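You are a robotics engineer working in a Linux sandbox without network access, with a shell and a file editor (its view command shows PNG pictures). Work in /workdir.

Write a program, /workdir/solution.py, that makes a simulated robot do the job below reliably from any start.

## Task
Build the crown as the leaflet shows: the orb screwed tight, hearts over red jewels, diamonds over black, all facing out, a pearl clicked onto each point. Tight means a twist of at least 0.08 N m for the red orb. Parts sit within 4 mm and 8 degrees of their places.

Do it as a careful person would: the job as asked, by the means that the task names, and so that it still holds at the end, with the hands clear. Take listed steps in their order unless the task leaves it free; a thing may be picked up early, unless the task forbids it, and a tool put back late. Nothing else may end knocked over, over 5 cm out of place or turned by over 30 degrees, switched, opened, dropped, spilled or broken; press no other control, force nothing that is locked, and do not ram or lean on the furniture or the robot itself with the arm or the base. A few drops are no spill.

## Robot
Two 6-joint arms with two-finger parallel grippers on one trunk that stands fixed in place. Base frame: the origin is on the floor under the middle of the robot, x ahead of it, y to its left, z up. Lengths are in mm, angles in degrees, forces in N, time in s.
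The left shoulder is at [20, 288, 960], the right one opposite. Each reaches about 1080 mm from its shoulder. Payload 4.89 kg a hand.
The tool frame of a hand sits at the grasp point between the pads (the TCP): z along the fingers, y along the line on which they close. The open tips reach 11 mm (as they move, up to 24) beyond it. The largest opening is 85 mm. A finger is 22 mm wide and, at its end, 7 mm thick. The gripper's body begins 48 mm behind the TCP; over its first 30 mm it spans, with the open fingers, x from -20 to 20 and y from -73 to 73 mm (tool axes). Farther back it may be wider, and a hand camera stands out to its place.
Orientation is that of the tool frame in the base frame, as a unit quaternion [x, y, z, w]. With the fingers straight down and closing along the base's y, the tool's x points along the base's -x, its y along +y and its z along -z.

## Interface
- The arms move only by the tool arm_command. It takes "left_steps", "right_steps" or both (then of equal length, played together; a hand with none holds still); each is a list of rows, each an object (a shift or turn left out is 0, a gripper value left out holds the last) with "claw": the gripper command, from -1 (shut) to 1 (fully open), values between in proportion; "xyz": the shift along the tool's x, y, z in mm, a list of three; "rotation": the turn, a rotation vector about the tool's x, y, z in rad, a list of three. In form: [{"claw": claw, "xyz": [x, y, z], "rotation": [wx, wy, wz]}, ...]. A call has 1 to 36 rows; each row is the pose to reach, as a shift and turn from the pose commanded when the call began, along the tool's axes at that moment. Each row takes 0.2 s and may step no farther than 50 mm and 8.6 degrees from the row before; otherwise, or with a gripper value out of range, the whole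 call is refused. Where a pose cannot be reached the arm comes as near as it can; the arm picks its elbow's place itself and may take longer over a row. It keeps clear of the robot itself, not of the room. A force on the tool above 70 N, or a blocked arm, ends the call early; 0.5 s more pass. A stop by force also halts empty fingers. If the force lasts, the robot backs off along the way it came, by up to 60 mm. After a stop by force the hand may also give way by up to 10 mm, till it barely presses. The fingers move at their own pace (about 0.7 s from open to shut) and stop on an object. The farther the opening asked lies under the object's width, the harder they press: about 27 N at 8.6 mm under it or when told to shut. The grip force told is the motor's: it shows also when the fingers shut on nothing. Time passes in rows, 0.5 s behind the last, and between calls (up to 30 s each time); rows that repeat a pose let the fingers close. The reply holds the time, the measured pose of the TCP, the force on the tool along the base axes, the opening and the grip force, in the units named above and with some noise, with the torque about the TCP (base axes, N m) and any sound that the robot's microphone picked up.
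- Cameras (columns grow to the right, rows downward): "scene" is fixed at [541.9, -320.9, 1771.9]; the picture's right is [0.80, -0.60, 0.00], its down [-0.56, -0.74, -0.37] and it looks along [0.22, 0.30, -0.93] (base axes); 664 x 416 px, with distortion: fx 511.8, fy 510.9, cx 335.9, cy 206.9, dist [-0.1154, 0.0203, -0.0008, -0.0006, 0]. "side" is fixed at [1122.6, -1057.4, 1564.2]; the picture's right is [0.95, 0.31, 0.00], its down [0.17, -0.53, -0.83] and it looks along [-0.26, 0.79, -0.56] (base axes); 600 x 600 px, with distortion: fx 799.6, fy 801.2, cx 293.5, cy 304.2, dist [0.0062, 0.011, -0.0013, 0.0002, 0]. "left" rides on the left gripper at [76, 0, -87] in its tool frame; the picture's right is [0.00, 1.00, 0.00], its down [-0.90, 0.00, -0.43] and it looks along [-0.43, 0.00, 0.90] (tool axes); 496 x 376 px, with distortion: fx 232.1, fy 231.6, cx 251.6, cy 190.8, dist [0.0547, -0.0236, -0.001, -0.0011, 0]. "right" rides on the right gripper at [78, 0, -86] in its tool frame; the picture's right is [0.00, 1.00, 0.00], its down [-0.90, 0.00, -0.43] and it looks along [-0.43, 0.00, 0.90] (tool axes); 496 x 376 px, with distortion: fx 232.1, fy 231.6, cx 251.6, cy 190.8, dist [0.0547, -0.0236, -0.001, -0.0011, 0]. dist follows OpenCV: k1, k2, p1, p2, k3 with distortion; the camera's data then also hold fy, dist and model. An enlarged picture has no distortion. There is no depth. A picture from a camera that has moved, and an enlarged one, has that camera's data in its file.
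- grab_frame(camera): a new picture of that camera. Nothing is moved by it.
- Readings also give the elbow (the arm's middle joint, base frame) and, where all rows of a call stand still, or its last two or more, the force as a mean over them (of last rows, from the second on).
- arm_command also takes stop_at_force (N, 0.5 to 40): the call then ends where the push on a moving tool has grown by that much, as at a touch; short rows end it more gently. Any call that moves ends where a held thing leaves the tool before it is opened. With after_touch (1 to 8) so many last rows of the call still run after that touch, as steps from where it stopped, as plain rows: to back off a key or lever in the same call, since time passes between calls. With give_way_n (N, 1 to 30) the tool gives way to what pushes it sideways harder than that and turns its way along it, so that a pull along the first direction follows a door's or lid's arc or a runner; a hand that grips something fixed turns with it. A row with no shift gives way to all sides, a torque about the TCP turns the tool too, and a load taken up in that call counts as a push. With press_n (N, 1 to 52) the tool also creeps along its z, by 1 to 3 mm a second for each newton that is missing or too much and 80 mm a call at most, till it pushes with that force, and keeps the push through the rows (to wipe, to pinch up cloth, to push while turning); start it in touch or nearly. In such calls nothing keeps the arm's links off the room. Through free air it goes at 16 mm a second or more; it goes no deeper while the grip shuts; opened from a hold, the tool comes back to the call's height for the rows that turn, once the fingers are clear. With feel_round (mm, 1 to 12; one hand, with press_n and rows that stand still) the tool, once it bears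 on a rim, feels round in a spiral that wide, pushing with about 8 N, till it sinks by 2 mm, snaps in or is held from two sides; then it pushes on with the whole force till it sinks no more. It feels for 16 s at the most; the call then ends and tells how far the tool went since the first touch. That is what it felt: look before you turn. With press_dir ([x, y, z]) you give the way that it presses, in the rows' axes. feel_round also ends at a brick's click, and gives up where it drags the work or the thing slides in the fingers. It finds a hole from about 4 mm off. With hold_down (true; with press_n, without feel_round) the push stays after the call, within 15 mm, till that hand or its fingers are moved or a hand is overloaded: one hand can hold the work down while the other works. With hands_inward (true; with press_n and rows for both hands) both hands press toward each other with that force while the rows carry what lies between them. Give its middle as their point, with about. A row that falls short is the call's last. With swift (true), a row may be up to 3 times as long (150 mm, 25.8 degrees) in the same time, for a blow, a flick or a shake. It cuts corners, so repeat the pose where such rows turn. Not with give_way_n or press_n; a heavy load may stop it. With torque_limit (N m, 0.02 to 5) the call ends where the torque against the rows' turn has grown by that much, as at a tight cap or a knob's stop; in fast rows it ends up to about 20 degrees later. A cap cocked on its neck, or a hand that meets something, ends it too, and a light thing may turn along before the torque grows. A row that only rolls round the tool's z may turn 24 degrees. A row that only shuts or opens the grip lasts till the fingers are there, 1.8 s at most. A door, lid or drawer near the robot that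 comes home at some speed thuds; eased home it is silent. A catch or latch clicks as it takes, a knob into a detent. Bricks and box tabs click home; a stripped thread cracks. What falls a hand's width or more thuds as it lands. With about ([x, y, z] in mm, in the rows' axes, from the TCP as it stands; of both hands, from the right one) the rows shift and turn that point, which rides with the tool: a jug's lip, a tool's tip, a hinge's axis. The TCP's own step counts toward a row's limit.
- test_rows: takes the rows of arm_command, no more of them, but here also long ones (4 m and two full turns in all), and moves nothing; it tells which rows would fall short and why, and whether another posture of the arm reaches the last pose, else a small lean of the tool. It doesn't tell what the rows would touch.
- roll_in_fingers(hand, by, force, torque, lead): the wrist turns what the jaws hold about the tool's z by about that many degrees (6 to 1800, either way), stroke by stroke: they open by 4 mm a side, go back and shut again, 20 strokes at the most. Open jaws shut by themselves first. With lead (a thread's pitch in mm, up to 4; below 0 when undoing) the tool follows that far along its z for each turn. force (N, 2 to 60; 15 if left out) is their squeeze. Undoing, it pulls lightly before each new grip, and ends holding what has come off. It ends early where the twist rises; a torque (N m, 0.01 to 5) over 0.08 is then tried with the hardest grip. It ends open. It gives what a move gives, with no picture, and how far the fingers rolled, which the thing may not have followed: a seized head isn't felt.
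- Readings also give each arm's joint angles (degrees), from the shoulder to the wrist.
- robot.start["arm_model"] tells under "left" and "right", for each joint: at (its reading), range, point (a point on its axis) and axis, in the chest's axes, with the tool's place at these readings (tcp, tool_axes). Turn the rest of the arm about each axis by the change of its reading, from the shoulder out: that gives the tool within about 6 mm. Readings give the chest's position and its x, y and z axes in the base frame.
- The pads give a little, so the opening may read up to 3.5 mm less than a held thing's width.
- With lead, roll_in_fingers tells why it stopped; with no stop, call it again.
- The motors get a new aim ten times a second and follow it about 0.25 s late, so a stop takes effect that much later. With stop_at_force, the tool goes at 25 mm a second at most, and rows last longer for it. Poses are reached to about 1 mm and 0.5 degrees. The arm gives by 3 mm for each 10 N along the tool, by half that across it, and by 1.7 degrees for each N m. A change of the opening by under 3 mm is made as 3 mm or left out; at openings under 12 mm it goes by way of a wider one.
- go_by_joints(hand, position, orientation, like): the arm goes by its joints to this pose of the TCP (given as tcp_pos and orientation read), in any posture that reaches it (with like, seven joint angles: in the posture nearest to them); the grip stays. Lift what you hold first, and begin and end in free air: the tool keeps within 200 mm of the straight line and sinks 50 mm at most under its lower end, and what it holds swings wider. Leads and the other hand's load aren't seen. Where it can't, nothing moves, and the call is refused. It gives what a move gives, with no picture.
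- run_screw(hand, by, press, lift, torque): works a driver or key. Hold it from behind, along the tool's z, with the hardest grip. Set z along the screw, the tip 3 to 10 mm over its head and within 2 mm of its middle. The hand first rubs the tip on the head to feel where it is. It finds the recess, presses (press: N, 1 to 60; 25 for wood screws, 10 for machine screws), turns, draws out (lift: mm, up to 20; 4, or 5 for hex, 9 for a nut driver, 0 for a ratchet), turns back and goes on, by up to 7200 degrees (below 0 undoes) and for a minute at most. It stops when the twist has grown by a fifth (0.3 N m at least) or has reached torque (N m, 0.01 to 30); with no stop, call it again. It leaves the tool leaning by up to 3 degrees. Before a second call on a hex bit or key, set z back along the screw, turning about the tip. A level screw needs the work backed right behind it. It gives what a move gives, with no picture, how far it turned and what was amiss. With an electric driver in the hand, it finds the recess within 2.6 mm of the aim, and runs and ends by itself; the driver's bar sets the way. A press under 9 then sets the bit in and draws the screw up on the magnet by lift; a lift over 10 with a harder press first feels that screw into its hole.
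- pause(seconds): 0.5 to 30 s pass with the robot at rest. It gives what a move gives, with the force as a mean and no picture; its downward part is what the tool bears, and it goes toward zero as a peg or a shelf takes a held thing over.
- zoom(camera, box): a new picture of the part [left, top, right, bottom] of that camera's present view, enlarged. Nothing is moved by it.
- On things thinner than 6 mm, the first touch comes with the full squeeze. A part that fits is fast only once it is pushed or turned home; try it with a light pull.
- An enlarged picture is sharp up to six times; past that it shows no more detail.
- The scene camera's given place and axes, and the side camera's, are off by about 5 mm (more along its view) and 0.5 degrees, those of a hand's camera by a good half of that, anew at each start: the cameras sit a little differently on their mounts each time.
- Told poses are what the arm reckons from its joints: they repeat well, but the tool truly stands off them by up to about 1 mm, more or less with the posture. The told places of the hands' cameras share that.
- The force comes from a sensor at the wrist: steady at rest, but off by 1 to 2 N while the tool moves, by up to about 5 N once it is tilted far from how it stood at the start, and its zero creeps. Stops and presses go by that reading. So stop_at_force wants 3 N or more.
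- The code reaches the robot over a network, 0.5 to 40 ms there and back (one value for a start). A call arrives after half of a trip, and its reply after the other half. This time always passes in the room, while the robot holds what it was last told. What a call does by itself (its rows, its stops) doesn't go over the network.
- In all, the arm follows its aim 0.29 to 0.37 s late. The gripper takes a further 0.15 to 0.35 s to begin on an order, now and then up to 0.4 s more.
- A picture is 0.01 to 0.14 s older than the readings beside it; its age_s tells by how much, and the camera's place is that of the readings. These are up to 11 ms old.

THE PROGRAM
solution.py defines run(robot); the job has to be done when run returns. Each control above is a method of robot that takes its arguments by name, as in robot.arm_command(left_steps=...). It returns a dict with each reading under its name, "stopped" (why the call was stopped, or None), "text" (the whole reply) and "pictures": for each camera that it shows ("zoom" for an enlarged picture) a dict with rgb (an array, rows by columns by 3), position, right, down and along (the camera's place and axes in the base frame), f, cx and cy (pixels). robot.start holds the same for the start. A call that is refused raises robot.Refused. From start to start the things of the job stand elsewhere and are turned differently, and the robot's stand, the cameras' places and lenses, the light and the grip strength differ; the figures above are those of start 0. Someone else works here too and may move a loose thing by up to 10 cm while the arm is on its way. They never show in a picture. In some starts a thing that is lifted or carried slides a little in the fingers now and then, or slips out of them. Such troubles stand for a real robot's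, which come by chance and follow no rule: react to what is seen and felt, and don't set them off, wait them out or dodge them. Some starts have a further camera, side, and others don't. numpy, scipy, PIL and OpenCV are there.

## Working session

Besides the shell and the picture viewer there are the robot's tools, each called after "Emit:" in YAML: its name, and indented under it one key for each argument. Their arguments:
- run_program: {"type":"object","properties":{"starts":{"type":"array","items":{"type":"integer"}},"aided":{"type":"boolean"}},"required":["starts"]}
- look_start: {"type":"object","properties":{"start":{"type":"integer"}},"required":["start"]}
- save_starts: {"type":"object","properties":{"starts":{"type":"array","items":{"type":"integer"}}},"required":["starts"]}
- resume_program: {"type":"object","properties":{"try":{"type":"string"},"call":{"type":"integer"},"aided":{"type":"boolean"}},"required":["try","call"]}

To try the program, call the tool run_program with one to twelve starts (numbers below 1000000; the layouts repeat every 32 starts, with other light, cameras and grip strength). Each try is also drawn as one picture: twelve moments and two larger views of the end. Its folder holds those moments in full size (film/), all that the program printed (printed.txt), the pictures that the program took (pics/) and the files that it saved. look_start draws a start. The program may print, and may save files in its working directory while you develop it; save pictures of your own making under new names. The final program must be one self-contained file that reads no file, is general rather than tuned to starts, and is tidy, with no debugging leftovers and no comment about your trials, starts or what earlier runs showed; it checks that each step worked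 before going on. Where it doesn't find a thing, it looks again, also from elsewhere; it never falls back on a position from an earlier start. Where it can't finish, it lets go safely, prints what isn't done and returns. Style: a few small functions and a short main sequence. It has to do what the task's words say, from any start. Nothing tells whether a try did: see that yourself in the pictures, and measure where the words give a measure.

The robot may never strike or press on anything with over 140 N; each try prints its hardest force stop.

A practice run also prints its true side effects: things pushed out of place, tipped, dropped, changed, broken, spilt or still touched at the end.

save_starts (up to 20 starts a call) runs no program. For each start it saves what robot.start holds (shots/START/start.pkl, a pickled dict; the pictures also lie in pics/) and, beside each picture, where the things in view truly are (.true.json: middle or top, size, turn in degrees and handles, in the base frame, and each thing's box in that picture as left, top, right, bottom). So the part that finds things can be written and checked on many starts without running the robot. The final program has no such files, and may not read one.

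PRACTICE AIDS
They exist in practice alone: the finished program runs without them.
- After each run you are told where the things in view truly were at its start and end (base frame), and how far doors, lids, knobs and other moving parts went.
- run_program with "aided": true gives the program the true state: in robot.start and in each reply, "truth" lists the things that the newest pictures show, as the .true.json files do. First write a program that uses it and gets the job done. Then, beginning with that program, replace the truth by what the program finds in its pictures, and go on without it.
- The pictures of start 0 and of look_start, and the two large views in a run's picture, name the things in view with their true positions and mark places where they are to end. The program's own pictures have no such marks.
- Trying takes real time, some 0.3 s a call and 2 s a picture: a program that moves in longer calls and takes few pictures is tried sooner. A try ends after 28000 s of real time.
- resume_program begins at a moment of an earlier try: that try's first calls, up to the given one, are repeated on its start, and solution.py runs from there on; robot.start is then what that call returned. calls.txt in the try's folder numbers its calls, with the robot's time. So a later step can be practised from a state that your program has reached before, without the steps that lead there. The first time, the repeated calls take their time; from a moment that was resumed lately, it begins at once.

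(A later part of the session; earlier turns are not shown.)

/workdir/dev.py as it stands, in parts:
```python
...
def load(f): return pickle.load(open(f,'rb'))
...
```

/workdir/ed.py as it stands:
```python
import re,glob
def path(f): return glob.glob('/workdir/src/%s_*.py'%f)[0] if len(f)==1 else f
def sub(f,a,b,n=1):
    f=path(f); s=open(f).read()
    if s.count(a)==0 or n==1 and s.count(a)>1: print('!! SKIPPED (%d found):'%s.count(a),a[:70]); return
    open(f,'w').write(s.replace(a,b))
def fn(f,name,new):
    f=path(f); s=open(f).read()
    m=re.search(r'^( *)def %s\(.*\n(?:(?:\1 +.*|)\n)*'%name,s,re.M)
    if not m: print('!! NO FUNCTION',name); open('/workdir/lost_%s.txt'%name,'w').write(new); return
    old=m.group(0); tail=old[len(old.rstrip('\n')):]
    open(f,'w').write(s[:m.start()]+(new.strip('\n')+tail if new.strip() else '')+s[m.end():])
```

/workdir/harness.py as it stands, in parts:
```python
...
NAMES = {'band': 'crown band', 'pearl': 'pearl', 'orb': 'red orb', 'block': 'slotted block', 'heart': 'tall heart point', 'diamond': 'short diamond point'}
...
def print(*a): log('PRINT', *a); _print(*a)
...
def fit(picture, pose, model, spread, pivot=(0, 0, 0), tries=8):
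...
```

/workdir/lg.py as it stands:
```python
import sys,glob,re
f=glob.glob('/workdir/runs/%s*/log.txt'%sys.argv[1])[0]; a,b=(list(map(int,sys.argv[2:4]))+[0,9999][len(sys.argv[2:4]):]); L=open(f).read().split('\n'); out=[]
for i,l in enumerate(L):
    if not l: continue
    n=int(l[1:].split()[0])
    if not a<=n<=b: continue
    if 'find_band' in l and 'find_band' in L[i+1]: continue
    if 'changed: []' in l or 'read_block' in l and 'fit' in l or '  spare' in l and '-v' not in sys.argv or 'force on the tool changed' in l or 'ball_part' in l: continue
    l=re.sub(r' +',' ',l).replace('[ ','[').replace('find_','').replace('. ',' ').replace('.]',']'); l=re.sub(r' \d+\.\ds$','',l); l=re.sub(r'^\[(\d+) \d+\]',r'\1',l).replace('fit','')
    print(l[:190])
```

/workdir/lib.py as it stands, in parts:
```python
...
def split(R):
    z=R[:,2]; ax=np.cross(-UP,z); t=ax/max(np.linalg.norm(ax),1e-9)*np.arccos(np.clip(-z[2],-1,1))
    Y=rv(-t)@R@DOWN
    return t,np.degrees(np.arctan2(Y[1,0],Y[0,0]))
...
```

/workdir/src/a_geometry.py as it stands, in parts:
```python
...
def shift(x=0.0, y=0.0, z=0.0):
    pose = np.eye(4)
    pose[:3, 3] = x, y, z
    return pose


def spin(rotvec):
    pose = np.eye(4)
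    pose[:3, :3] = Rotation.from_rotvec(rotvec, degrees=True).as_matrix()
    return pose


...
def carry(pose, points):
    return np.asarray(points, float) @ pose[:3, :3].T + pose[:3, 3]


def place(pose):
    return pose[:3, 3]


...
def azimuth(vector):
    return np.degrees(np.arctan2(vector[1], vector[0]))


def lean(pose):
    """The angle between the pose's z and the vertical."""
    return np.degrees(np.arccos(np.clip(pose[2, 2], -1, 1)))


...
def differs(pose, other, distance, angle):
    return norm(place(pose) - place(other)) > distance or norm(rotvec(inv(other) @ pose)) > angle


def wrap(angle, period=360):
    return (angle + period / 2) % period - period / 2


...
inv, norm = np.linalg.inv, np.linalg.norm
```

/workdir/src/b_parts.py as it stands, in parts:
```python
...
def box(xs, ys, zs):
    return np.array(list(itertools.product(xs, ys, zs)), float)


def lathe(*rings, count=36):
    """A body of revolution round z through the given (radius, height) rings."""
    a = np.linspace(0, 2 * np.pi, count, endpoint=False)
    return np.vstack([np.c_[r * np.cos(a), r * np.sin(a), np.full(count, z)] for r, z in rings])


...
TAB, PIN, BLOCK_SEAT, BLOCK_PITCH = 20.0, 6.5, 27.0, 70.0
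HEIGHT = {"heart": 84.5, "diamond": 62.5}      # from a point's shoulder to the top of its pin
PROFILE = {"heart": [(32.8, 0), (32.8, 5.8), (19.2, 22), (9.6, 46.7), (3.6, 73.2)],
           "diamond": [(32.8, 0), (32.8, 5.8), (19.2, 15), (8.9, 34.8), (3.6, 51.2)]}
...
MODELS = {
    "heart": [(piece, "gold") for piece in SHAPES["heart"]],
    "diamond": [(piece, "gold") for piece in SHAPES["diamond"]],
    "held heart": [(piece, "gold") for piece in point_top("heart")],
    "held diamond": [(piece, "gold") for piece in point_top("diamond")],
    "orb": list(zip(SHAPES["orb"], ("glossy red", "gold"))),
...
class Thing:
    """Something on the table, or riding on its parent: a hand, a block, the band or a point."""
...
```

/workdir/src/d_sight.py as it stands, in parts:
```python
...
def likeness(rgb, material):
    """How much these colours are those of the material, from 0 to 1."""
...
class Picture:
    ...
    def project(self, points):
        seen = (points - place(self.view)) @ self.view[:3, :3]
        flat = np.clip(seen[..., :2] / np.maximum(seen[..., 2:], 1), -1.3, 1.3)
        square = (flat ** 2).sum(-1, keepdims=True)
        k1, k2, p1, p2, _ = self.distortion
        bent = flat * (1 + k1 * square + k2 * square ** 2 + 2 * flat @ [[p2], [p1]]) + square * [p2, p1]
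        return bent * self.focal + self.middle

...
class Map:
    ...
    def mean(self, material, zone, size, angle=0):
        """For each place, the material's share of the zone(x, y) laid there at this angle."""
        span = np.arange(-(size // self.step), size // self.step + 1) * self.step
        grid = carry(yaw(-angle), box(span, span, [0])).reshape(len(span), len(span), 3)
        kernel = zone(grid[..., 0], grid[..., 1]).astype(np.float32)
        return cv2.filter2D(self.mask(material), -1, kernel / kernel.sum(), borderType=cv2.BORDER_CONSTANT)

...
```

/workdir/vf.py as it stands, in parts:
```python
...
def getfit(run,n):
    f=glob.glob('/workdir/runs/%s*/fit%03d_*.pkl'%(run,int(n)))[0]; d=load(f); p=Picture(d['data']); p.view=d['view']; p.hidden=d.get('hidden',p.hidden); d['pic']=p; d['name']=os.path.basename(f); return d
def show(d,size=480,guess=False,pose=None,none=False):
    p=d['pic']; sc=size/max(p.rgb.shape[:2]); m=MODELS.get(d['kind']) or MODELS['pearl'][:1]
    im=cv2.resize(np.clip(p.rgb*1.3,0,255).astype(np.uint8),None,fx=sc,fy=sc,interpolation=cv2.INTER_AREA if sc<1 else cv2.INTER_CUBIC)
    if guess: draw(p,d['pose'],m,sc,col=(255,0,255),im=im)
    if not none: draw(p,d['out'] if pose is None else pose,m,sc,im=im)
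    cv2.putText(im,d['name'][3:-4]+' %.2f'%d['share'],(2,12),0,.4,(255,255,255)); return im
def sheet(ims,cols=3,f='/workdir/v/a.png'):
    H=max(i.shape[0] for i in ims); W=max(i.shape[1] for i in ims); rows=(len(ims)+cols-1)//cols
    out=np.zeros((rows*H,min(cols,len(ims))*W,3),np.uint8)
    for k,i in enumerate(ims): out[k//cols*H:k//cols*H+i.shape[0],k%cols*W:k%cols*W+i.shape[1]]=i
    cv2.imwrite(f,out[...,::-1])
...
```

```bash
cd /workdir; python3 lg.py 020_start55 168 200 | cut -c1-150 | grep -v band_band; echo; python3 lg.py 020_start38 322 346 | cut -c1-170 | grep -v band_band; echo; python3 lg.py 020_start66 415 440 | cut -c1-150
```

```text
169 touch False off [-0.2 -1.1 -0.2] F [0.7 1.2 0.1] Tz 0.03 w 18.0
171 -> (True, 4.0)
171 put_on heart [917.9 -91.6 786.5]
176 030_held_point_heart q 0.59 d [-0 -0.3 1.3] [0.3 0.2 -0 ] err [0.1 -0.4 0.2] dyaw -0.3 lean 1.7/2
179 touch False off [0.1 0.2 0.8] F [-1.4 1.5 2 ] Tz -0.1 w 4.0
180 SLIDE [0 -9.9 -9.7] [-9 0 0]
180 032_held_point_heart q 0.46 d [-0.2 -3.5 9 ] [-0.2 0.1 -0.1] err [-7.3 -1 -0.6] dyaw 0.4 lean 9.5/0
181 -> False
181 put_on heart [917.5 -91.2 786 ]
183 033_held_point_heart q 0.52 d [-0.1 -0.4 0.7] [-0.2 -0 -0 ] err [-7.3 -0.9 -0.6] dyaw 0.2 lean 0.3/9
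186 touch True off [-0.3 -0.4 15.4] F [-1.6 0.9 -0.2] Tz -0.15 w 4.0
187 ! ['stopped in row 2 (left hand): it sank and bears again, or is held from two sides; the commanded pose is now the measured one']
187 FEEL dz -15.9 F [-3.6 2.3 3.4] w 4.0
188 SLIDE [0 13.6 0.4] [10.5 0 0 ]
188 035_held_point_heart q 0.55 d [-0 0 2] [0.7 -0 0 ] err [-0.8 0.5 0.4] dyaw -0.1 lean 13.7/14
189 -> False
189 put_on heart [917.5 -90.8 786.1]
191 036_held_point_heart q 0.65 d [-0 0.2 3.8] [0.2 -0 -0 ] err [0.2 -0.4 0.8] dyaw 0.1 lean 0.2/0
194 touch False off [0.3 -0.3 0.2] F [-0.4 1 -0.5] Tz -0.08 w 4.0
195 SLIDE [0 -14.2 -5.5] [-12 0 0]
195 038_held_point_heart q 0.50 d [-0.2 -2.9 6.2] [0.1 0.1 -0 ] err [-8.7 -1.5 1 ] dyaw 0.3 lean 11.9/0
196 -> False
196 put_on heart [911.9 -91.1 786 ]
198 039_held_point_heart q 0.48 d [-0.1 0.2 -0.1] [0.2 -0 0 ] err [-9.1 -1.5 -0.8] dyaw 0.3 lean 0.4/12

322 -> (True, 5.9)
322 put_on diamond [931.2 -6.9 786.6]
326 091_held_point_diamond q 0.65 d [0.1 -0.4 -1.5] [1 0.3 0.1] err [0.3 0.5 -0.5] dyaw -1.0 lean 0.8/1
327 -> False
327 put_on diamond [925.9 -17.7 786.7]
329 093_held_point_diamond q 0.76 d [0.2 -0.1 -0.3] [0 0.2 0.1] err [0.5 0.1 -1.2] dyaw -0.4 lean 0.2/1
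332 touch False off [0.7 -0.1 1 ] F [-0.1 -1 0.8] Tz 0.01 w 5.9
333 SLIDE [0 14.2 6.5] [12 0 0]
333 095_held_point_diamond q 0.50 d [0.3 -3.2 -3.4] [-0.4 0 0 ] err [4 5.5 1.1] dyaw -0.9 lean 11.8/1
334 -> False
334 turn_crown 
346 put_on diamond [857.9 -44.2 786.2]

417 step False off [-0.2 -0.3 2.9] F [-3.7 -2.3 2.2] Tz 0.1 w 0.0
418 step False off [-0.7 -0.8 4.2] F [-4.7 -3.1 5.2] Tz 0.11 w 0.0
419 step False off [-1.3 -0.9 6.2] F [-5.9 -2.5 8 ] Tz 0.11 w 0.0
420 step False off [-1.7 -1.2 8.5] F [-7.3 -2.1 10.7] Tz 0.13 w 0.0
421 step False off [-2.3 -1.3 10.4] F [-8.5 -2.7 14.4] Tz 0.13 w 0.0
422 step False off [-2.7 -1.8 12.3] F [-10.7 -2.6 17.2] Tz 0.19 w 0.0
423 step False off [-2.8 -2.4 11.3] F [-10.6 -4.3 15 ] Tz 0.19 w 0.0
428 step False off [-0.8 0.6 0.5] F [-2.3 -2.7 0.3] Tz 0.08 w 0.0
429 step False off [-0.6 0.3 2.7] F [-3.1 -2.7 2.9] Tz 0.1 w 0.0
430 step False off [-1.6 -0.3 3.9] F [-4 -3.3 4.9] Tz 0.13 w 0.0
431 step False off [-1.5 -0.4 3.6] F [-5.3 -3.8 4.5] Tz 0.1 w 0.0
437 PRINT A pearl sits on its pin, but no click was heard.
437 -> True
439 PRINT Not done: []
440 changed: [('crown band', [815, -76, 776], -74, 0), ('heart point', [870, -129, 818], 46, 0), ('amond point', [759, -24, 807], -134, 0), ('heart po
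```

```bash
cd /workdir; for s in 46 64 57; do python3 lg.py 020_start$s 0 9999 -v | grep -m1 -B5 -A4 "PRINT" | cut -c1-200; echo; done
```

```text
90 015_band_band q 0.77 d [-0 0 0] [-0 0 -0.1] err [0 -0.7 1 ] dyaw -0.1 lean 0.1/0
90 spare [('p', 647, -136), ('p', 691, 79), ('p', 889, -8), ('p', 863, 275), ('p', 973, -300), ('p', 1009, -184), ('p', 1075, -700)] 1750
90 rearrange 
90 take -1.72 right pearl at [1075.4 -700.2 751 ] tilt 45 roll -150 -> [670 -10 751] tilt 45 roll -51
93 016_ball_pearl err [106.4 -398.2 0 ] dyaw 0.0 lean 0.0/0
93 PRINT Trouble: the pearl is not where it was expected
95 == survey; left: h h h d d d p p p p p p
99 spare [('p', 647, -136), ('p', 691, 79), ('p', 889, -8), ('p', 863, 275), ('p', 973, -300), ('p', 1009, -184), ('p', 1075, -700)] 1749
99 take 0.07 right heart at [897 -317.8 767 ] tilt 30 roll 75 -> [925.9 -145 786.5] tilt 30 roll -95
102 017_point_heart q 0.70 d [-0.5 -2.2 0.8] [-0 0.4 -0 ] err [0.5 0.3 1 ] dyaw 0.1 lean 0.4/0

27 -> (True, 29.7)
27 lay_down 
30 touch False off [0.4 0.3 1.2] F [0.1 0.5 4.4] Tz -0.04 w 29.7
32 take 0.36 left orb at [510.6 11.4 763.5] tilt 15 roll -1 -> [860.4 -39 826.8] tilt 15 roll -9
37 009_ball_orb err [-15.4 55.4 0.1] dyaw 0.0 lean 0.3/0
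37 PRINT Trouble: the orb is not where it was expected
39 == survey; left: o s h h h d d d p p p p p p
42 changed: [('red orb', [526, -44, 759], -159, 0)]
42 spare [('p', 872, -350), ('p', 662, -126), ('p', 906, -310), ('p', 946, -256), ('p', 606, 121), ('p', 560, 217), ('o', 528, -42)] 1735
42 take 0.37 right orb at [528 -42 754.9] tilt 15 roll 4 -> [860.4 -39 826.8] tilt 15 roll 13

24 -> (True, 29.4)
24 lay_down 
27 touch True off [-0 0.1 2.2] F [0 0.3 1.1] Tz -0.03 w 29.4
29 take 0.26 left orb at [675.2 45.6 764.5] tilt 15 roll 1 -> [791.1 -36.4 827.5] tilt 15 roll -7
34 009_ball_orb err [-37.8 -54.4 1.1] dyaw 0.0 lean 0.1/0
34 PRINT Trouble: the orb is not where it was expected
36 == survey; left: o s h h h d d d p p p p p p
39 changed: [('red orb', [713, 100, 759], -161, 0)]
39 spare [('p', 641, -34), ('p', 641, -392), ('p', 919, 43), ('p', 971, -198), ('p', 723, 283), ('p', 831, 327), ('o', 718, 98)] 2564
39 take 0.24 left orb at [718 98 754.9] tilt 15 roll 6 -> [791.1 -36.4 827.5] tilt 15 roll -18
Traceback (most recent call last):
  File "/workdir/lg.py", line 10, in <module>
    print(l[:190])
    ~~~~~^^^^^^^^^
BrokenPipeError: [Errno 32] Broken pipe
Traceback (most recent call last):
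  File "/workdir/lg.py", line 10, in <module>
    print(l[:190])
    ~~~~~^^^^^^^^^
BrokenPipeError: [Errno 32] Broken pipe
```

```bash
cd /workdir; export OMP_NUM_THREADS=1; python3 lg.py 020_start38 | grep -m2 -B3 -A3 SLIDE | cut -c1-130; python3 lg.py 020_start66 395 416 | cut -c1-130 | head -14; cat > tq.py <<'EOF'
from vf import *
L=[x.split(':') for x in sys.argv[1:]]
sheet([show(getfit('020_start'+s,n),400) for s,n in L],3)
EOF
python3 lg.py 020_start38 | grep -A1 "SLIDE \[0 14.6 0.4" | head -2
```

```text
107 018_held_point_heart q 0.67 d [0 -0.5 -0.9] [0.3 0.1 -0 ] err [-0.3 0.3 0.1] dyaw -0.1 lean 0.3/0
108 019_band_band q 0.87 d [-0.3 -1.4 0.4] [-0 0 0.1] err [0.4 0.1 0.9] dyaw -0.2 lean 0.0/0
110 touch False off [-0.1 -0.1 -0.1] F [-1.6 -0.7 2.1] Tz 0.0 w 3.9
111 SLIDE [0 12.6 -9.6] [10.5 0 0 ]
111 020_held_point_heart q 0.51 d [0 3 9.8] [-0.3 -0 0 ] err [-2.9 -7.1 -0.4] dyaw -0.2 lean 10.4/1
112 -> False
112 put_on heart [797 55.3 786.4]
114 SLIDE [0 -13.6 0.4] [-10.5 0 0 ]
114 021_held_point_heart q 0.66 d [-0 -0.2 1.4] [0.3 0.1 -0 ] err [0.2 0.1 0 ] dyaw -0.1 lean 10.0/10
115 022_band_band q 0.87 d [-0.5 -0.4 0 ] [-0 0.1 0.2] err [0.3 -0.6 0.5] dyaw 0.1 lean 0.1/0
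115 -> False
398 090_band_band q 0.58 d [-0.1 -0.1 0 ] [-0.2 0.1 -1 ] err [-2.2 0.2 0.5] dyaw -2.1 lean 0.8/0
398 put_on pearl [785.7 -149.7 853.8]
403 092_held_ball_pearl q 0.06 d [-0 0 -0] [0.1 -7.5 -0 ] err [8 5.4 1.4] dyaw 0.0 lean 8.1/12
404 093_pin_diamond q 0.60 d [1.4 5.4 -0.6] [-0.5 0.1 -1 ] err [-1.2 -0.8 0.6] dyaw -2.1 lean 0.3/0
404 -> False
404 put_on pearl [790.5 -152.6 853.8]
406 095_held_ball_pearl q 0.07 d [-0 -0 -0] [-0.4 4.8 0 ] err [9.3 6.3 -0.4] dyaw 0.0 lean 4.9/4
407 096_pin_diamond q 0.63 d [0.3 0.3 -0.1] [-0.4 0.1 -1.2] err [-1 -1.1 0.9] dyaw -2.3 lean 0.3/0
409 touch False off [-0.7 0.6 0.4] F [-1.9 -1.4 -0.3] Tz 0.04 w 17.2
410 step False off [0.2 0.4 -0.5] F [-1.4 -2.2 -2.1] Tz 0.11 w 17.2
411 step False off [0 0.1 0.2] F [-2.3 -1.9 0.7] Tz 0.1 w 17.2
412 step False off [-0.1 0.1 -0.2] F [-1.4 -2 -1.9] Tz 0.1 w 17.2
185 SLIDE [0 14.6 0.4] [10.5 0 0 ]
185 048_held_point_heart q 0.45 d [0.2 0.4 0.3] [0.8 -0 -0 ] err [9.2 1.9 1 ] dyaw -0.3 lean 11.1/1Traceback (most recent call last):
  File "/workdir/lg.py", line 10, in <module>
    print(l[:190])
    ~~~~~^^^^^^^^^
BrokenPipeError: [Errno 32] Broken pipe
```

```bash
cd /workdir; export OMP_NUM_THREADS=1; python3 tq.py 38:48 38:100 55:33 66:92 66:90 64:9 2>&1 | tail -3; python3 lg.py 020_start66 2>/dev/null | grep -B1 -A16 "take.*pearl at \[65.\..* -19" | cut -c1-140 | tail -19
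```

```text
(no output)
```

View /workdir/v/a.png

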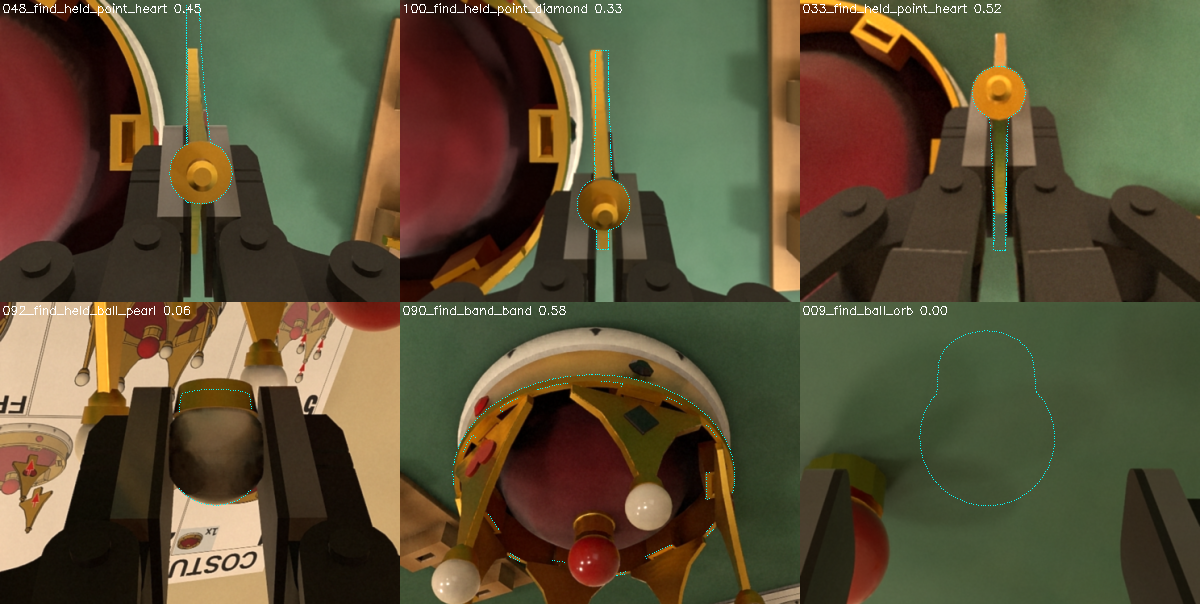

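```bash
cd /workdir; export OMP_NUM_THREADS=1; cat > th3.py <<'EOF'
from vf import *
import re
MID={'heart':32.25,'diamond':21.25}; NAMES={'heart':'tall heart point','diamond':'short diamond point'}
def err(d,pose):
    c=carry(pose,[0,0,MID[d['kind']]]); t=min([t for t in d['truth'] if t['name']==NAMES[d['kind']]],key=lambda t:norm(t['centre']-c))
    return np.r_[(c-t['centre'])@pose[:3,:3],wrap(azimuth(pose[:3,0])-t['yaw']+90),lean(pose)-t['tilt']]
def dataset():
    if os.path.exists('heldset.pkl'): return load('heldset.pkl')
    D=[]
    for run in sorted(glob.glob('runs/020*')+glob.glob('runs/018*')):
        good=None; n=0
        for f in sorted(glob.glob(run+'/fit*_find_held_point*.pkl')):
            d=load(f); d['name']=f.split('/')[1][-2:]+':'+os.path.basename(f)[3:6]
            e=err(d,d['out'])
            if abs(e[:2]).max()<2 and abs(e[2])<3.5 and abs(e[4])<2.5: good=inv(d['view'])@d['out']; d['true']=d['out']
            elif good is not None and abs(err(d,d['view']@good)).max()<3.5: d['true']=d['view']@good
            else: continue
            d['seat']=place(d['true'])[2]<792; n+=1
            if n<14 or n%4==0: D.append(d)
    pickle.dump(D,open('heldset.pkl','wb')); return D
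class H:
    def __init__(s,d): s.d=d; s.pose=d['view']; s.width=4
    def look(s,*a): p=Picture(s.d['data']); p.view=s.d['view']; return p
if __name__=='__main__':
    D=[d for d in dataset() if not d['seat']]; rng=np.random.default_rng(0); print(len(D)); k=int(sys.argv[1]); bad=0; E=[]; S=[]
    for d in D[k%2::2]:
        g=d['true']
        if k>=2: g=g@shift(0,rng.normal()*3,25+rng.uniform(0,35))@spin([rng.uniform(-30,30),0,0])@shift(z=-25)
        t0=time.time(); out,s=fit_held_point(H(d).look(),Thing(d['kind'],g)); e=err(d,out); S.append(s)
        if abs(e[:2]).max()>2.2 or abs(e[2])>4.5 or abs(e[4])>3 or s<.3: bad+=1; print(d['name'],d['kind'],'%.2f'%s,e,'%.1fs'%(time.time()-t0))
        else: E.append(e)
    print('bad',bad,'of',len(S),'rms',np.sqrt((np.array(E)**2).mean(0)),'shares',np.percentile(S,[0,5,25,50]))
EOF
cat > /tmp/e.py <<'EOF'
from ed import *
fn('f','find_slide','''
def likely_slides(picture, point):
    """A few guesses at how a point has slid and turned between the pads, by where its collar and its wings show."""
    (wing, wing_top), collar = PROFILE[point.kind][1], HEIGHT[point.kind] - PIN
    ring, steps = lathe((1, 0), count=12), np.array([1.2, 3, 6, 10])
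    gold = np.r_[ring * 4.4 + [0, 0, collar], box([0], np.r_[wing - steps, steps - wing], [wing_top + 1])]
    bare = np.r_[ring[abs(ring[:, 0]) > 0.6] * 6.6 + [0, 0, collar - 1], box([0], np.r_[wing + steps, -steps - wing], [wing_top / 2])]
    spread = np.ones((1, int(1.5 * picture.focal[0] / 100) * 2 + 1))
    wide, plain = cv2.dilate(likeness(picture.rgb, "gold"), spread), likeness(picture.rgb, "gold")
    slides, options = box([0], np.arange(-18, 19), np.arange(-44, 20, 2)), []
    for turn in np.arange(-60, 61, 1.5):
        turned = shift(z=25) @ spin([turn, 0, 0]) @ shift(z=-25)
        marks = np.r_[gold, bare]
        pixels = picture.project(carry(point.pose, carry(turned, marks) + slides[:, None])).astype(np.float32)
        seen = np.where(marks[:, 2] > 20, *[cv2.remap(mask, pixels, None, cv2.INTER_LINEAR) for mask in (plain, wide)])
        scores = seen @ np.r_[np.ones(len(gold)), -np.ones(len(bare))] - 0.01 * (norm(slides, axis=1) + abs(turn))
        options.append((scores.max(), shift(*slides[scores.argmax()]) @ turned))
    guesses = []
    for _, slide in sorted(options, key=lambda option: -option[0]):
        if all(differs(slide, guess, 100, 5) for guess in guesses):
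            guesses.append(slide)
    return guesses[:3]


def fit_held_point(picture, point):
    """The pose of a point between the pads, and how well it fits; it has slid only if that fits clearly better."""
    def settled(slide):
        return fit(picture, point.pose @ slide, MODELS["held " + point.kind], (0.3, 1.5, 3, 2, 0.4, 0.6), (0, 0, 25), 3)

    pose, share = settled(np.eye(4))
    other, other_share = max(map(settled, likely_slides(picture, point)), key=lambda result: result[1])
    return (other, other_share) if other_share > share + 0.03 else (pose, share)
''')
EOF
python3 /tmp/e.py; python3 -c "
from th3 import *
D=dataset(); print(len(D),sum(d['seat'] for d in D))"; (python3 th3.py 0 > m0.txt &) ; python3 th3.py 3 > m1.txt; sleep 15; cat m0.txt m1.txt
```

```text
275 78
197
bad 0 of 99 rms [0.54 0.51 0.71 0.4  0.42] shares [0.6  0.65 0.71 0.77]
197
46:033 heart 0.73 [-0.46 -5.23 -1.69 -0.18  4.65] 0.8s
60:021 heart 0.70 [ 1.56 -3.16 -0.56 -0.73  5.11] 0.7s
bad 2 of 98 rms [0.47 0.49 0.77 0.45 0.47] shares [0.63 0.66 0.7  0.76]
```

```bash
cd /workdir; export OMP_NUM_THREADS=1; cat > th4.py <<'EOF'
from th3 import *
seat=int(sys.argv[1]); D=[d for d in dataset() if d['seat']==seat]; rng=np.random.default_rng(1); C=collections.Counter()
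for d in D[:: 1 if seat else 2]:
  for pert in (0,1):
    g=d['true']
    if pert: g=g@shift(0,rng.normal()*3,25+rng.uniform(0,35))@spin([rng.uniform(-30,30) if rng.random()<.5 else rng.uniform(-8,8),0,0])@shift(z=-25)
    P=H(d).look(); pt=Thing(d['kind'],g)
    R=[fit(P,g@s,MODELS["held "+d['kind']],(0.3,1.5,3,2,0.4,0.6),(0,0,25),3) for s in [np.eye(4)]+likely_slides(P,pt)]
    ok=[abs(e[:2]).max()<2.4 and abs(e[2])<4.5 and abs(e[4])<3 for e in (err(d,r[0]) for r in R)]; s=np.array([r[1] for r in R])
    C[pert,'top']+=not ok[1]; C[pert,'n']+=1
    for name,b in dict(a=[.03,0,0,0],b=[.03,.03,0,0],c=[.05,.08,0,0],d=[0,0,0,0]).items(): C[pert,name]+=not ok[(s+b).argmax()]
    if not ok[(s+[.03,.03,0,0]).argmax()] and C[pert,'b']<4: print(d['name'],pert,s,ok)
print(sorted(C.items()))
EOF
(python3 th4.py 0 > m0.txt &) ; python3 th4.py 1 > m1.txt; sleep 45; cat m0.txt m1.txt | sed 's/np.//g'
```

```text
[((0, 'a'), 0), ((0, 'b'), 0), ((0, 'c'), 0), ((0, 'd'), 0), ((0, 'n'), 99), ((0, 'top'), 1), ((1, 'a'), 2), ((1, 'b'), 0), ((1, 'c'), 0), ((1, 'd'), 2), ((1, 'n'), 99), ((1, 'top'), 1)]
38:070 1 [0.2  0.59 0.68 0.7 ] [False_, False_, False_, False_]
46:020 1 [0.29 0.58 0.68 0.71] [False_, False_, False_, False_]
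46:026 1 [0.27 0.55 0.72 0.68] [False_, False_, False_, True_]
[((0, 'a'), 0), ((0, 'b'), 0), ((0, 'c'), 4), ((0, 'd'), 8), ((0, 'n'), 78), ((0, 'top'), 72), ((1, 'a'), 41), ((1, 'b'), 41), ((1, 'c'), 48), ((1, 'd'), 43), ((1, 'n'), 78), ((1, 'top'), 73)]
```

```bash
cd /workdir; wc -l src/*; cat src/a_geometry.py src/b_parts.py src/c_arm.py
```

```text
   88 src/a_geometry.py
  123 src/b_parts.py
   99 src/c_arm.py
  168 src/d_sight.py
   96 src/e_hand.py
  205 src/f_find.py
  126 src/g_bench.py
  114 src/h_plan.py
  251 src/i_steps.py
 1270 total
"""Builds the costume crown: the orb, three hearts, three diamonds, six pearls.

Lengths are in mm and angles in degrees. A pose is a 4x4 matrix in the base frame.
"""
import collections
import contextlib
import functools
import itertools

import cv2
import numpy as np
from scipy.ndimage import gaussian_filter1d, maximum_filter1d
from scipy.spatial import ConvexHull, cKDTree
from scipy.spatial.transform import Rotation

TABLE = 740.0


class Trouble(Exception):
    """A step did not work out; the bench is looked over again before the next try."""


# ---------------------------------------------------------------- poses

def shift(x=0.0, y=0.0, z=0.0):
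    pose = np.eye(4)
    pose[:3, 3] = x, y, z
    return pose


def spin(rotvec):
    pose = np.eye(4)
    pose[:3, :3] = Rotation.from_rotvec(rotvec, degrees=True).as_matrix()
    return pose


def yaw(angle):
    return spin([0, 0, angle])


def pitch(angle):
    return spin([0, angle, 0])


def raised(pose, height):
    return shift(z=height) @ pose


def carry(pose, points):
    return np.asarray(points, float) @ pose[:3, :3].T + pose[:3, 3]


def place(pose):
    return pose[:3, 3]


def rotvec(pose):
    return Rotation.from_matrix(pose[:3, :3]).as_rotvec(degrees=True)


def azimuth(vector):
    return np.degrees(np.arctan2(vector[1], vector[0]))


def lean(pose):
    """The angle between the pose's z and the vertical."""
    return np.degrees(np.arccos(np.clip(pose[2, 2], -1, 1)))


def levelled(pose, height=0.0):
    """The pose set upright at this height over the table."""
    return shift(*place(pose)[:2], TABLE + height) @ yaw(azimuth(pose[:3, 0]))


def differs(pose, other, distance, angle):
    return norm(place(pose) - place(other)) > distance or norm(rotvec(inv(other) @ pose)) > angle


def wrap(angle, period=360):
    return (angle + period / 2) % period - period / 2


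def pointing(heading, tilt):
    """Fingers down, then tilted toward heading; with tilt > 0 the camera is on the lower side."""
    return yaw(heading) @ pitch(180 - tilt)


inv, norm = np.linalg.inv, np.linalg.norm


# ---------------------------------------------------------------- the parts, as sets of convex pieces

def box(xs, ys, zs):
    return np.array(list(itertools.product(xs, ys, zs)), float)


def lathe(*rings, count=36):
    """A body of revolution round z through the given (radius, height) rings."""
    a = np.linspace(0, 2 * np.pi, count, endpoint=False)
    return np.vstack([np.c_[r * np.cos(a), r * np.sin(a), np.full(count, z)] for r, z in rings])


def sphere(radius):
    return lathe(*[(radius * np.sin(a), radius * np.cos(a)) for a in np.linspace(0, np.pi, 31)], count=60)


def plate(levels):
    """Slabs of a point's plate, 4 thick, between the given (half width, height) levels."""
    return [np.vstack([box([-2, 2], [-w, w], [z]) for w, z in pair]) for pair in zip(levels, levels[1:])]


def finial(top):
    return [lathe((3.6, top - 11.3), (5.5, top - 8.2), (5.5, top - 6.5)), lathe((2.5, top - 6.5), (2.5, top - 0.6), (1.9, top))]


RIM, SLOT_RADIUS, WASHER, STUD, BAND_RADIUS = 46.0, 76.0, 63.5, 72.5, 91.0
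TAB, PIN, BLOCK_SEAT, BLOCK_PITCH = 20.0, 6.5, 27.0, 70.0
HEIGHT = {"heart": 84.5, "diamond": 62.5}      # from a point's shoulder to the top of its pin
PROFILE = {"heart": [(32.8, 0), (32.8, 5.8), (19.2, 22), (9.6, 46.7), (3.6, 73.2)],
           "diamond": [(32.8, 0), (32.8, 5.8), (19.2, 15), (8.9, 34.8), (3.6, 51.2)]}
RADIUS = {"orb": 14.9, "pearl": 9.0}
FOOT = {"orb": 23.8, "pearl": 11.0}            # from a ball's middle to the underside of its gold foot
FOOT_RADIUS = {"orb": 12.0, "pearl": 7.0}
LYING = {"orb": 82.5, "pearl": 79.0}           # how far a ball's axis leans when it lies on its side

# Origins: a point's shoulder (x out of its face), a ball's middle, and the table under the band
# (x toward a red jewel) or under a block (x the way its points face).
SHAPES = {
    "heart": plate(PROFILE["heart"]) + finial(HEIGHT["heart"]),
    "diamond": plate(PROFILE["diamond"]) + finial(HEIGHT["diamond"]),
    "orb": [sphere(RADIUS["orb"]), lathe((11.8, -FOOT["orb"]), (11.8, -13))],
    "pearl": [sphere(RADIUS["pearl"]), lathe((6.5, -FOOT["pearl"]), (7.1, -6))],
    "band": [lathe((91, 0), (91, 16), (86, 18), (86, RIM)), lathe((60, RIM - 12), (13, WASHER), (3, STUD))],
    "block": [box([-105, 105], [-36, 36], [0, 7])]
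             + [box([x - 8, x + 8], [-30, 30], [7, 27]) for x in (-BLOCK_PITCH, 0, BLOCK_PITCH)],
}


def band_top():
    """The faces of the band that look up: the rim, the slots' housings and the washer."""
    rim = [np.vstack([carry(yaw(a), [[82.9, 0, RIM], [86.1, 0, RIM]]) for a in (start, start + 6)])
           for start in range(0, 360, 6)]
    housings = [carry(yaw(a), box([69.5, 83.4], [-11.5, 11.5], [RIM])) for a in range(0, 360, 60)]
    return rim + housings + [lathe((12.9, WASHER))]


def point_top(kind):
    """The faces of a point that look up: the plate's two narrow edges and the finial."""
    levels = PROFILE[kind][1:]
    return [np.vstack([box([-2, 2], [side * w], [z]) for w, z in pair])
            for pair in zip(levels, levels[1:]) for side in (1, -1)] + finial(HEIGHT[kind])


# What the cameras look for: pieces with their materials.
MODELS = {
    "heart": [(piece, "gold") for piece in SHAPES["heart"]],
    "diamond": [(piece, "gold") for piece in SHAPES["diamond"]],
    "held heart": [(piece, "gold") for piece in point_top("heart")],
    "held diamond": [(piece, "gold") for piece in point_top("diamond")],
    "orb": list(zip(SHAPES["orb"], ("glossy red", "gold"))),
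    "pearl": list(zip(SHAPES["pearl"], ("white", "gold"))),
    "band": [(piece, "gold") for piece in band_top()],
    "block": [(piece, "wood") for piece in SHAPES["block"]],
    "pads": [(box([11], [44.25 * side, 49.35 * side], [-26.35, 7.9]), "pad") for side in (1, -1)],
}


def top_surface(pieces, step):
    """Points on the upper side of a shape, on a grid of the given step."""
    cloud = []
    for piece in pieces:
        faces = ConvexHull(piece).equations
        low, high = piece.min(0), piece.max(0)
        grid = box(*[np.linspace(low[i], high[i], int((high[i] - low[i]) / step) + 2) for i in (0, 1)], [0])
        upper = faces[faces[:, 2] > 1e-6]
        grid[:, 2] = (-(grid @ upper[:, :3].T + upper[:, 3]) / upper[:, 2]).min(1)
        cloud.append(grid[(grid @ faces[:, :3].T + faces[:, 3]).max(1) < 0.1])
    return np.vstack(cloud + [piece[::max(1, len(piece) // 80)] for piece in pieces])


CLOUDS = {kind: top_surface(pieces, 6 if kind in ("band", "block") else 3) for kind, pieces in SHAPES.items()}


class Thing:
    """Something on the table, or riding on its parent: a hand, a block, the band or a point."""

    def __init__(self, kind, pose, parent=None):
        self.kind, self.parent, self.pose = kind, parent, pose
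        self.seen = False  # by a hand's camera, where it is now

    @property
    def pose(self):
        return self.parent.pose @ self.local if self.parent else self.local

    @pose.setter
    def pose(self, pose):
        self.local = inv(self.parent.pose) @ pose if self.parent else pose

    def attach(self, parent):
        self.parent, self.pose = parent, self.pose

    def rides_on(self, other):
        return self is other or (self.parent is not None and self.parent.rides_on(other))

    def cloud(self):
        return carry(self.pose, CLOUDS[self.kind])


def slot_pose(band, index):
    """Where a point's shoulder belongs; the even slots are over red jewels."""
    return band @ yaw(60 * index) @ shift(SLOT_RADIUS, 0, RIM)


# ---------------------------------------------------------------- reach and clearance

UPPER_ARM, FOREARM, WRIST_SIDE, WRIST_LINK, HAND_LENGTH = 425.0, 392.0, 134.0, 100.0, 242.0
STRETCH_LIMIT, ROLL_LIMIT, PARK_HEIGHT = 809.0, 168.0, 1100.0


def shoulder(side):
    return np.array([60.0, 420.0 * side, 960.0])


def posture(side, pose):
    """How far the arm is stretched, the last joint's angle, and points along wrist and forearm."""
    wrist = place(pose) - HAND_LENGTH * pose[:3, 2] - shoulder(side)
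    heading = np.arctan2(wrist[1], wrist[0]) + side * np.arcsin(min(1, WRIST_SIDE / norm(wrist[:2])))
    across = np.array([-np.sin(heading), np.cos(heading), 0])
    link = np.cross(pose[:3, 2], across)
    knuckle = wrist - WRIST_LINK * link / norm(link)
    end = knuckle + side * WRIST_SIDE * across
    stretch = norm(end)
    along = (stretch ** 2 + UPPER_ARM ** 2 - FOREARM ** 2) / (2 * stretch)
    elbow = (along * end + np.sqrt(max(0, UPPER_ARM ** 2 - along ** 2)) * np.cross(end, across)) / stretch
    links = np.vstack([wrist, np.linspace(knuckle, end, 3), np.linspace(end, elbow, 7)[1:4]])
    return stretch, np.degrees(np.arctan2(-across @ pose[:3, 0], across @ pose[:3, 1])), links + shoulder(side)


def ease(side, *poses):
    """What is left of the arm's reach and roll at the worst of these poses; below 0 is out of reach."""
    states = [posture(side, pose) for pose in poses]
    return min(min(STRETCH_LIMIT - stretch, ROLL_LIMIT - abs(roll)) for stretch, roll, _ in states)


def fingertip(opening):
    """How far the fingertips stand beyond the TCP; the fingers swing on links 57.5 long."""
    return np.sqrt(57.5 ** 2 - (opening / 2 - 5.7) ** 2) - 33


def hand_boxes(opening):
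    """Low and high corners of boxes round the hand's +y half, in the tool frame."""
    half, tip = opening / 2, fingertip(opening)
    return np.array([
        [[-11, half, tip - 38], [11, half + 7.5, tip]],
        [[-8, half, tip - 38], [8, half + 13, tip - 6]],
        [[-14, 0, -32], [14, half + 38, tip - 38]],
        [[-17, 0, -52], [17, 52 + opening / 3, -32]],
        [[-20, 0, -92], [20, 64 + opening / 9, -52]],
        [[-38, 0, -250], [38, 38, -92]],
        [[-56, 0, -125], [-30, 20, -76]],
        [[38, 0, -120], [98, 17, -77]]])


@functools.cache
def hand_pieces(opening):
    return [box(*zip(low, high)) * [1, side, 1] for low, high in hand_boxes(opening) for side in (1, -1)]


def clearance(side, pose, opening, cloud):
    """The least distance from hand and arm to the cloud of obstacles."""
    near = carry(inv(pose), cloud[norm(cloud - carry(pose, [0, 0, -90]), axis=1) < 180])
    near[:, 1] = abs(near[:, 1])
    gap = 50.0
    for low, high in hand_boxes(opening):
        outside = np.maximum(low - near, near - high)
        gap = (norm(np.maximum(outside, 0), axis=1) + np.minimum(outside[:, [0, 2]].max(1), 0)
               * (outside[:, 1] < 0)).min(initial=gap)
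    links = posture(side, pose)[2]
    tall = cloud[cloud[:, 2] > links[:, 2].min() - 110]
    return min([gap] + [norm(tall - link, axis=1).min(initial=200) - 60 for link in links])


def headroom(pose, opening):
    """The height of the hand's lowest corner over the table."""
    return carry(pose, np.vstack(hand_pieces(opening)))[:, 2].min() - TABLE


def attitude(pose):
    """The tool's tilt from straight down, as a rotation vector, and its heading."""
    axis = np.cross([0, 0, -1], pose[:3, 2])
    tilt = axis * (180 - lean(pose)) / max(norm(axis), 1e-9)
    return tilt, azimuth(-(spin(-tilt) @ pose)[:3, 0])


def between(side, start, goal, step=45.0):
    """Rows from start to goal that set off and arrive gently, rolling the way that the wrist can."""
    (tilt, heading), (goal_tilt, goal_heading) = attitude(start), attitude(goal)
    roll = posture(side, goal)[1] - posture(side, start)[1]
    turn, way = roll + wrap(goal_heading - heading - roll), place(goal) - place(start)
    count = int(1.6 * max(norm(way) / step, (abs(turn) + norm(goal_tilt - tilt)) / 8.4)) + 1
    return [shift(*(place(start) + part * way)) @ spin(tilt + part * (goal_tilt - tilt)) @ pointing(heading + part * turn, 0)
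            for part in (1 - np.cos(np.linspace(0, np.pi, count + 1)[1:])) / 2]


def within_reach(side, pose):
    """The pose, drawn toward the shoulder as far as the arm needs."""
    inward = (shoulder(side) - place(pose)) * [1, 1, 0]
    while posture(side, pose)[0] > STRETCH_LIMIT:
        pose = shift(*(3 * inward / norm(inward))) @ pose
    return pose
```

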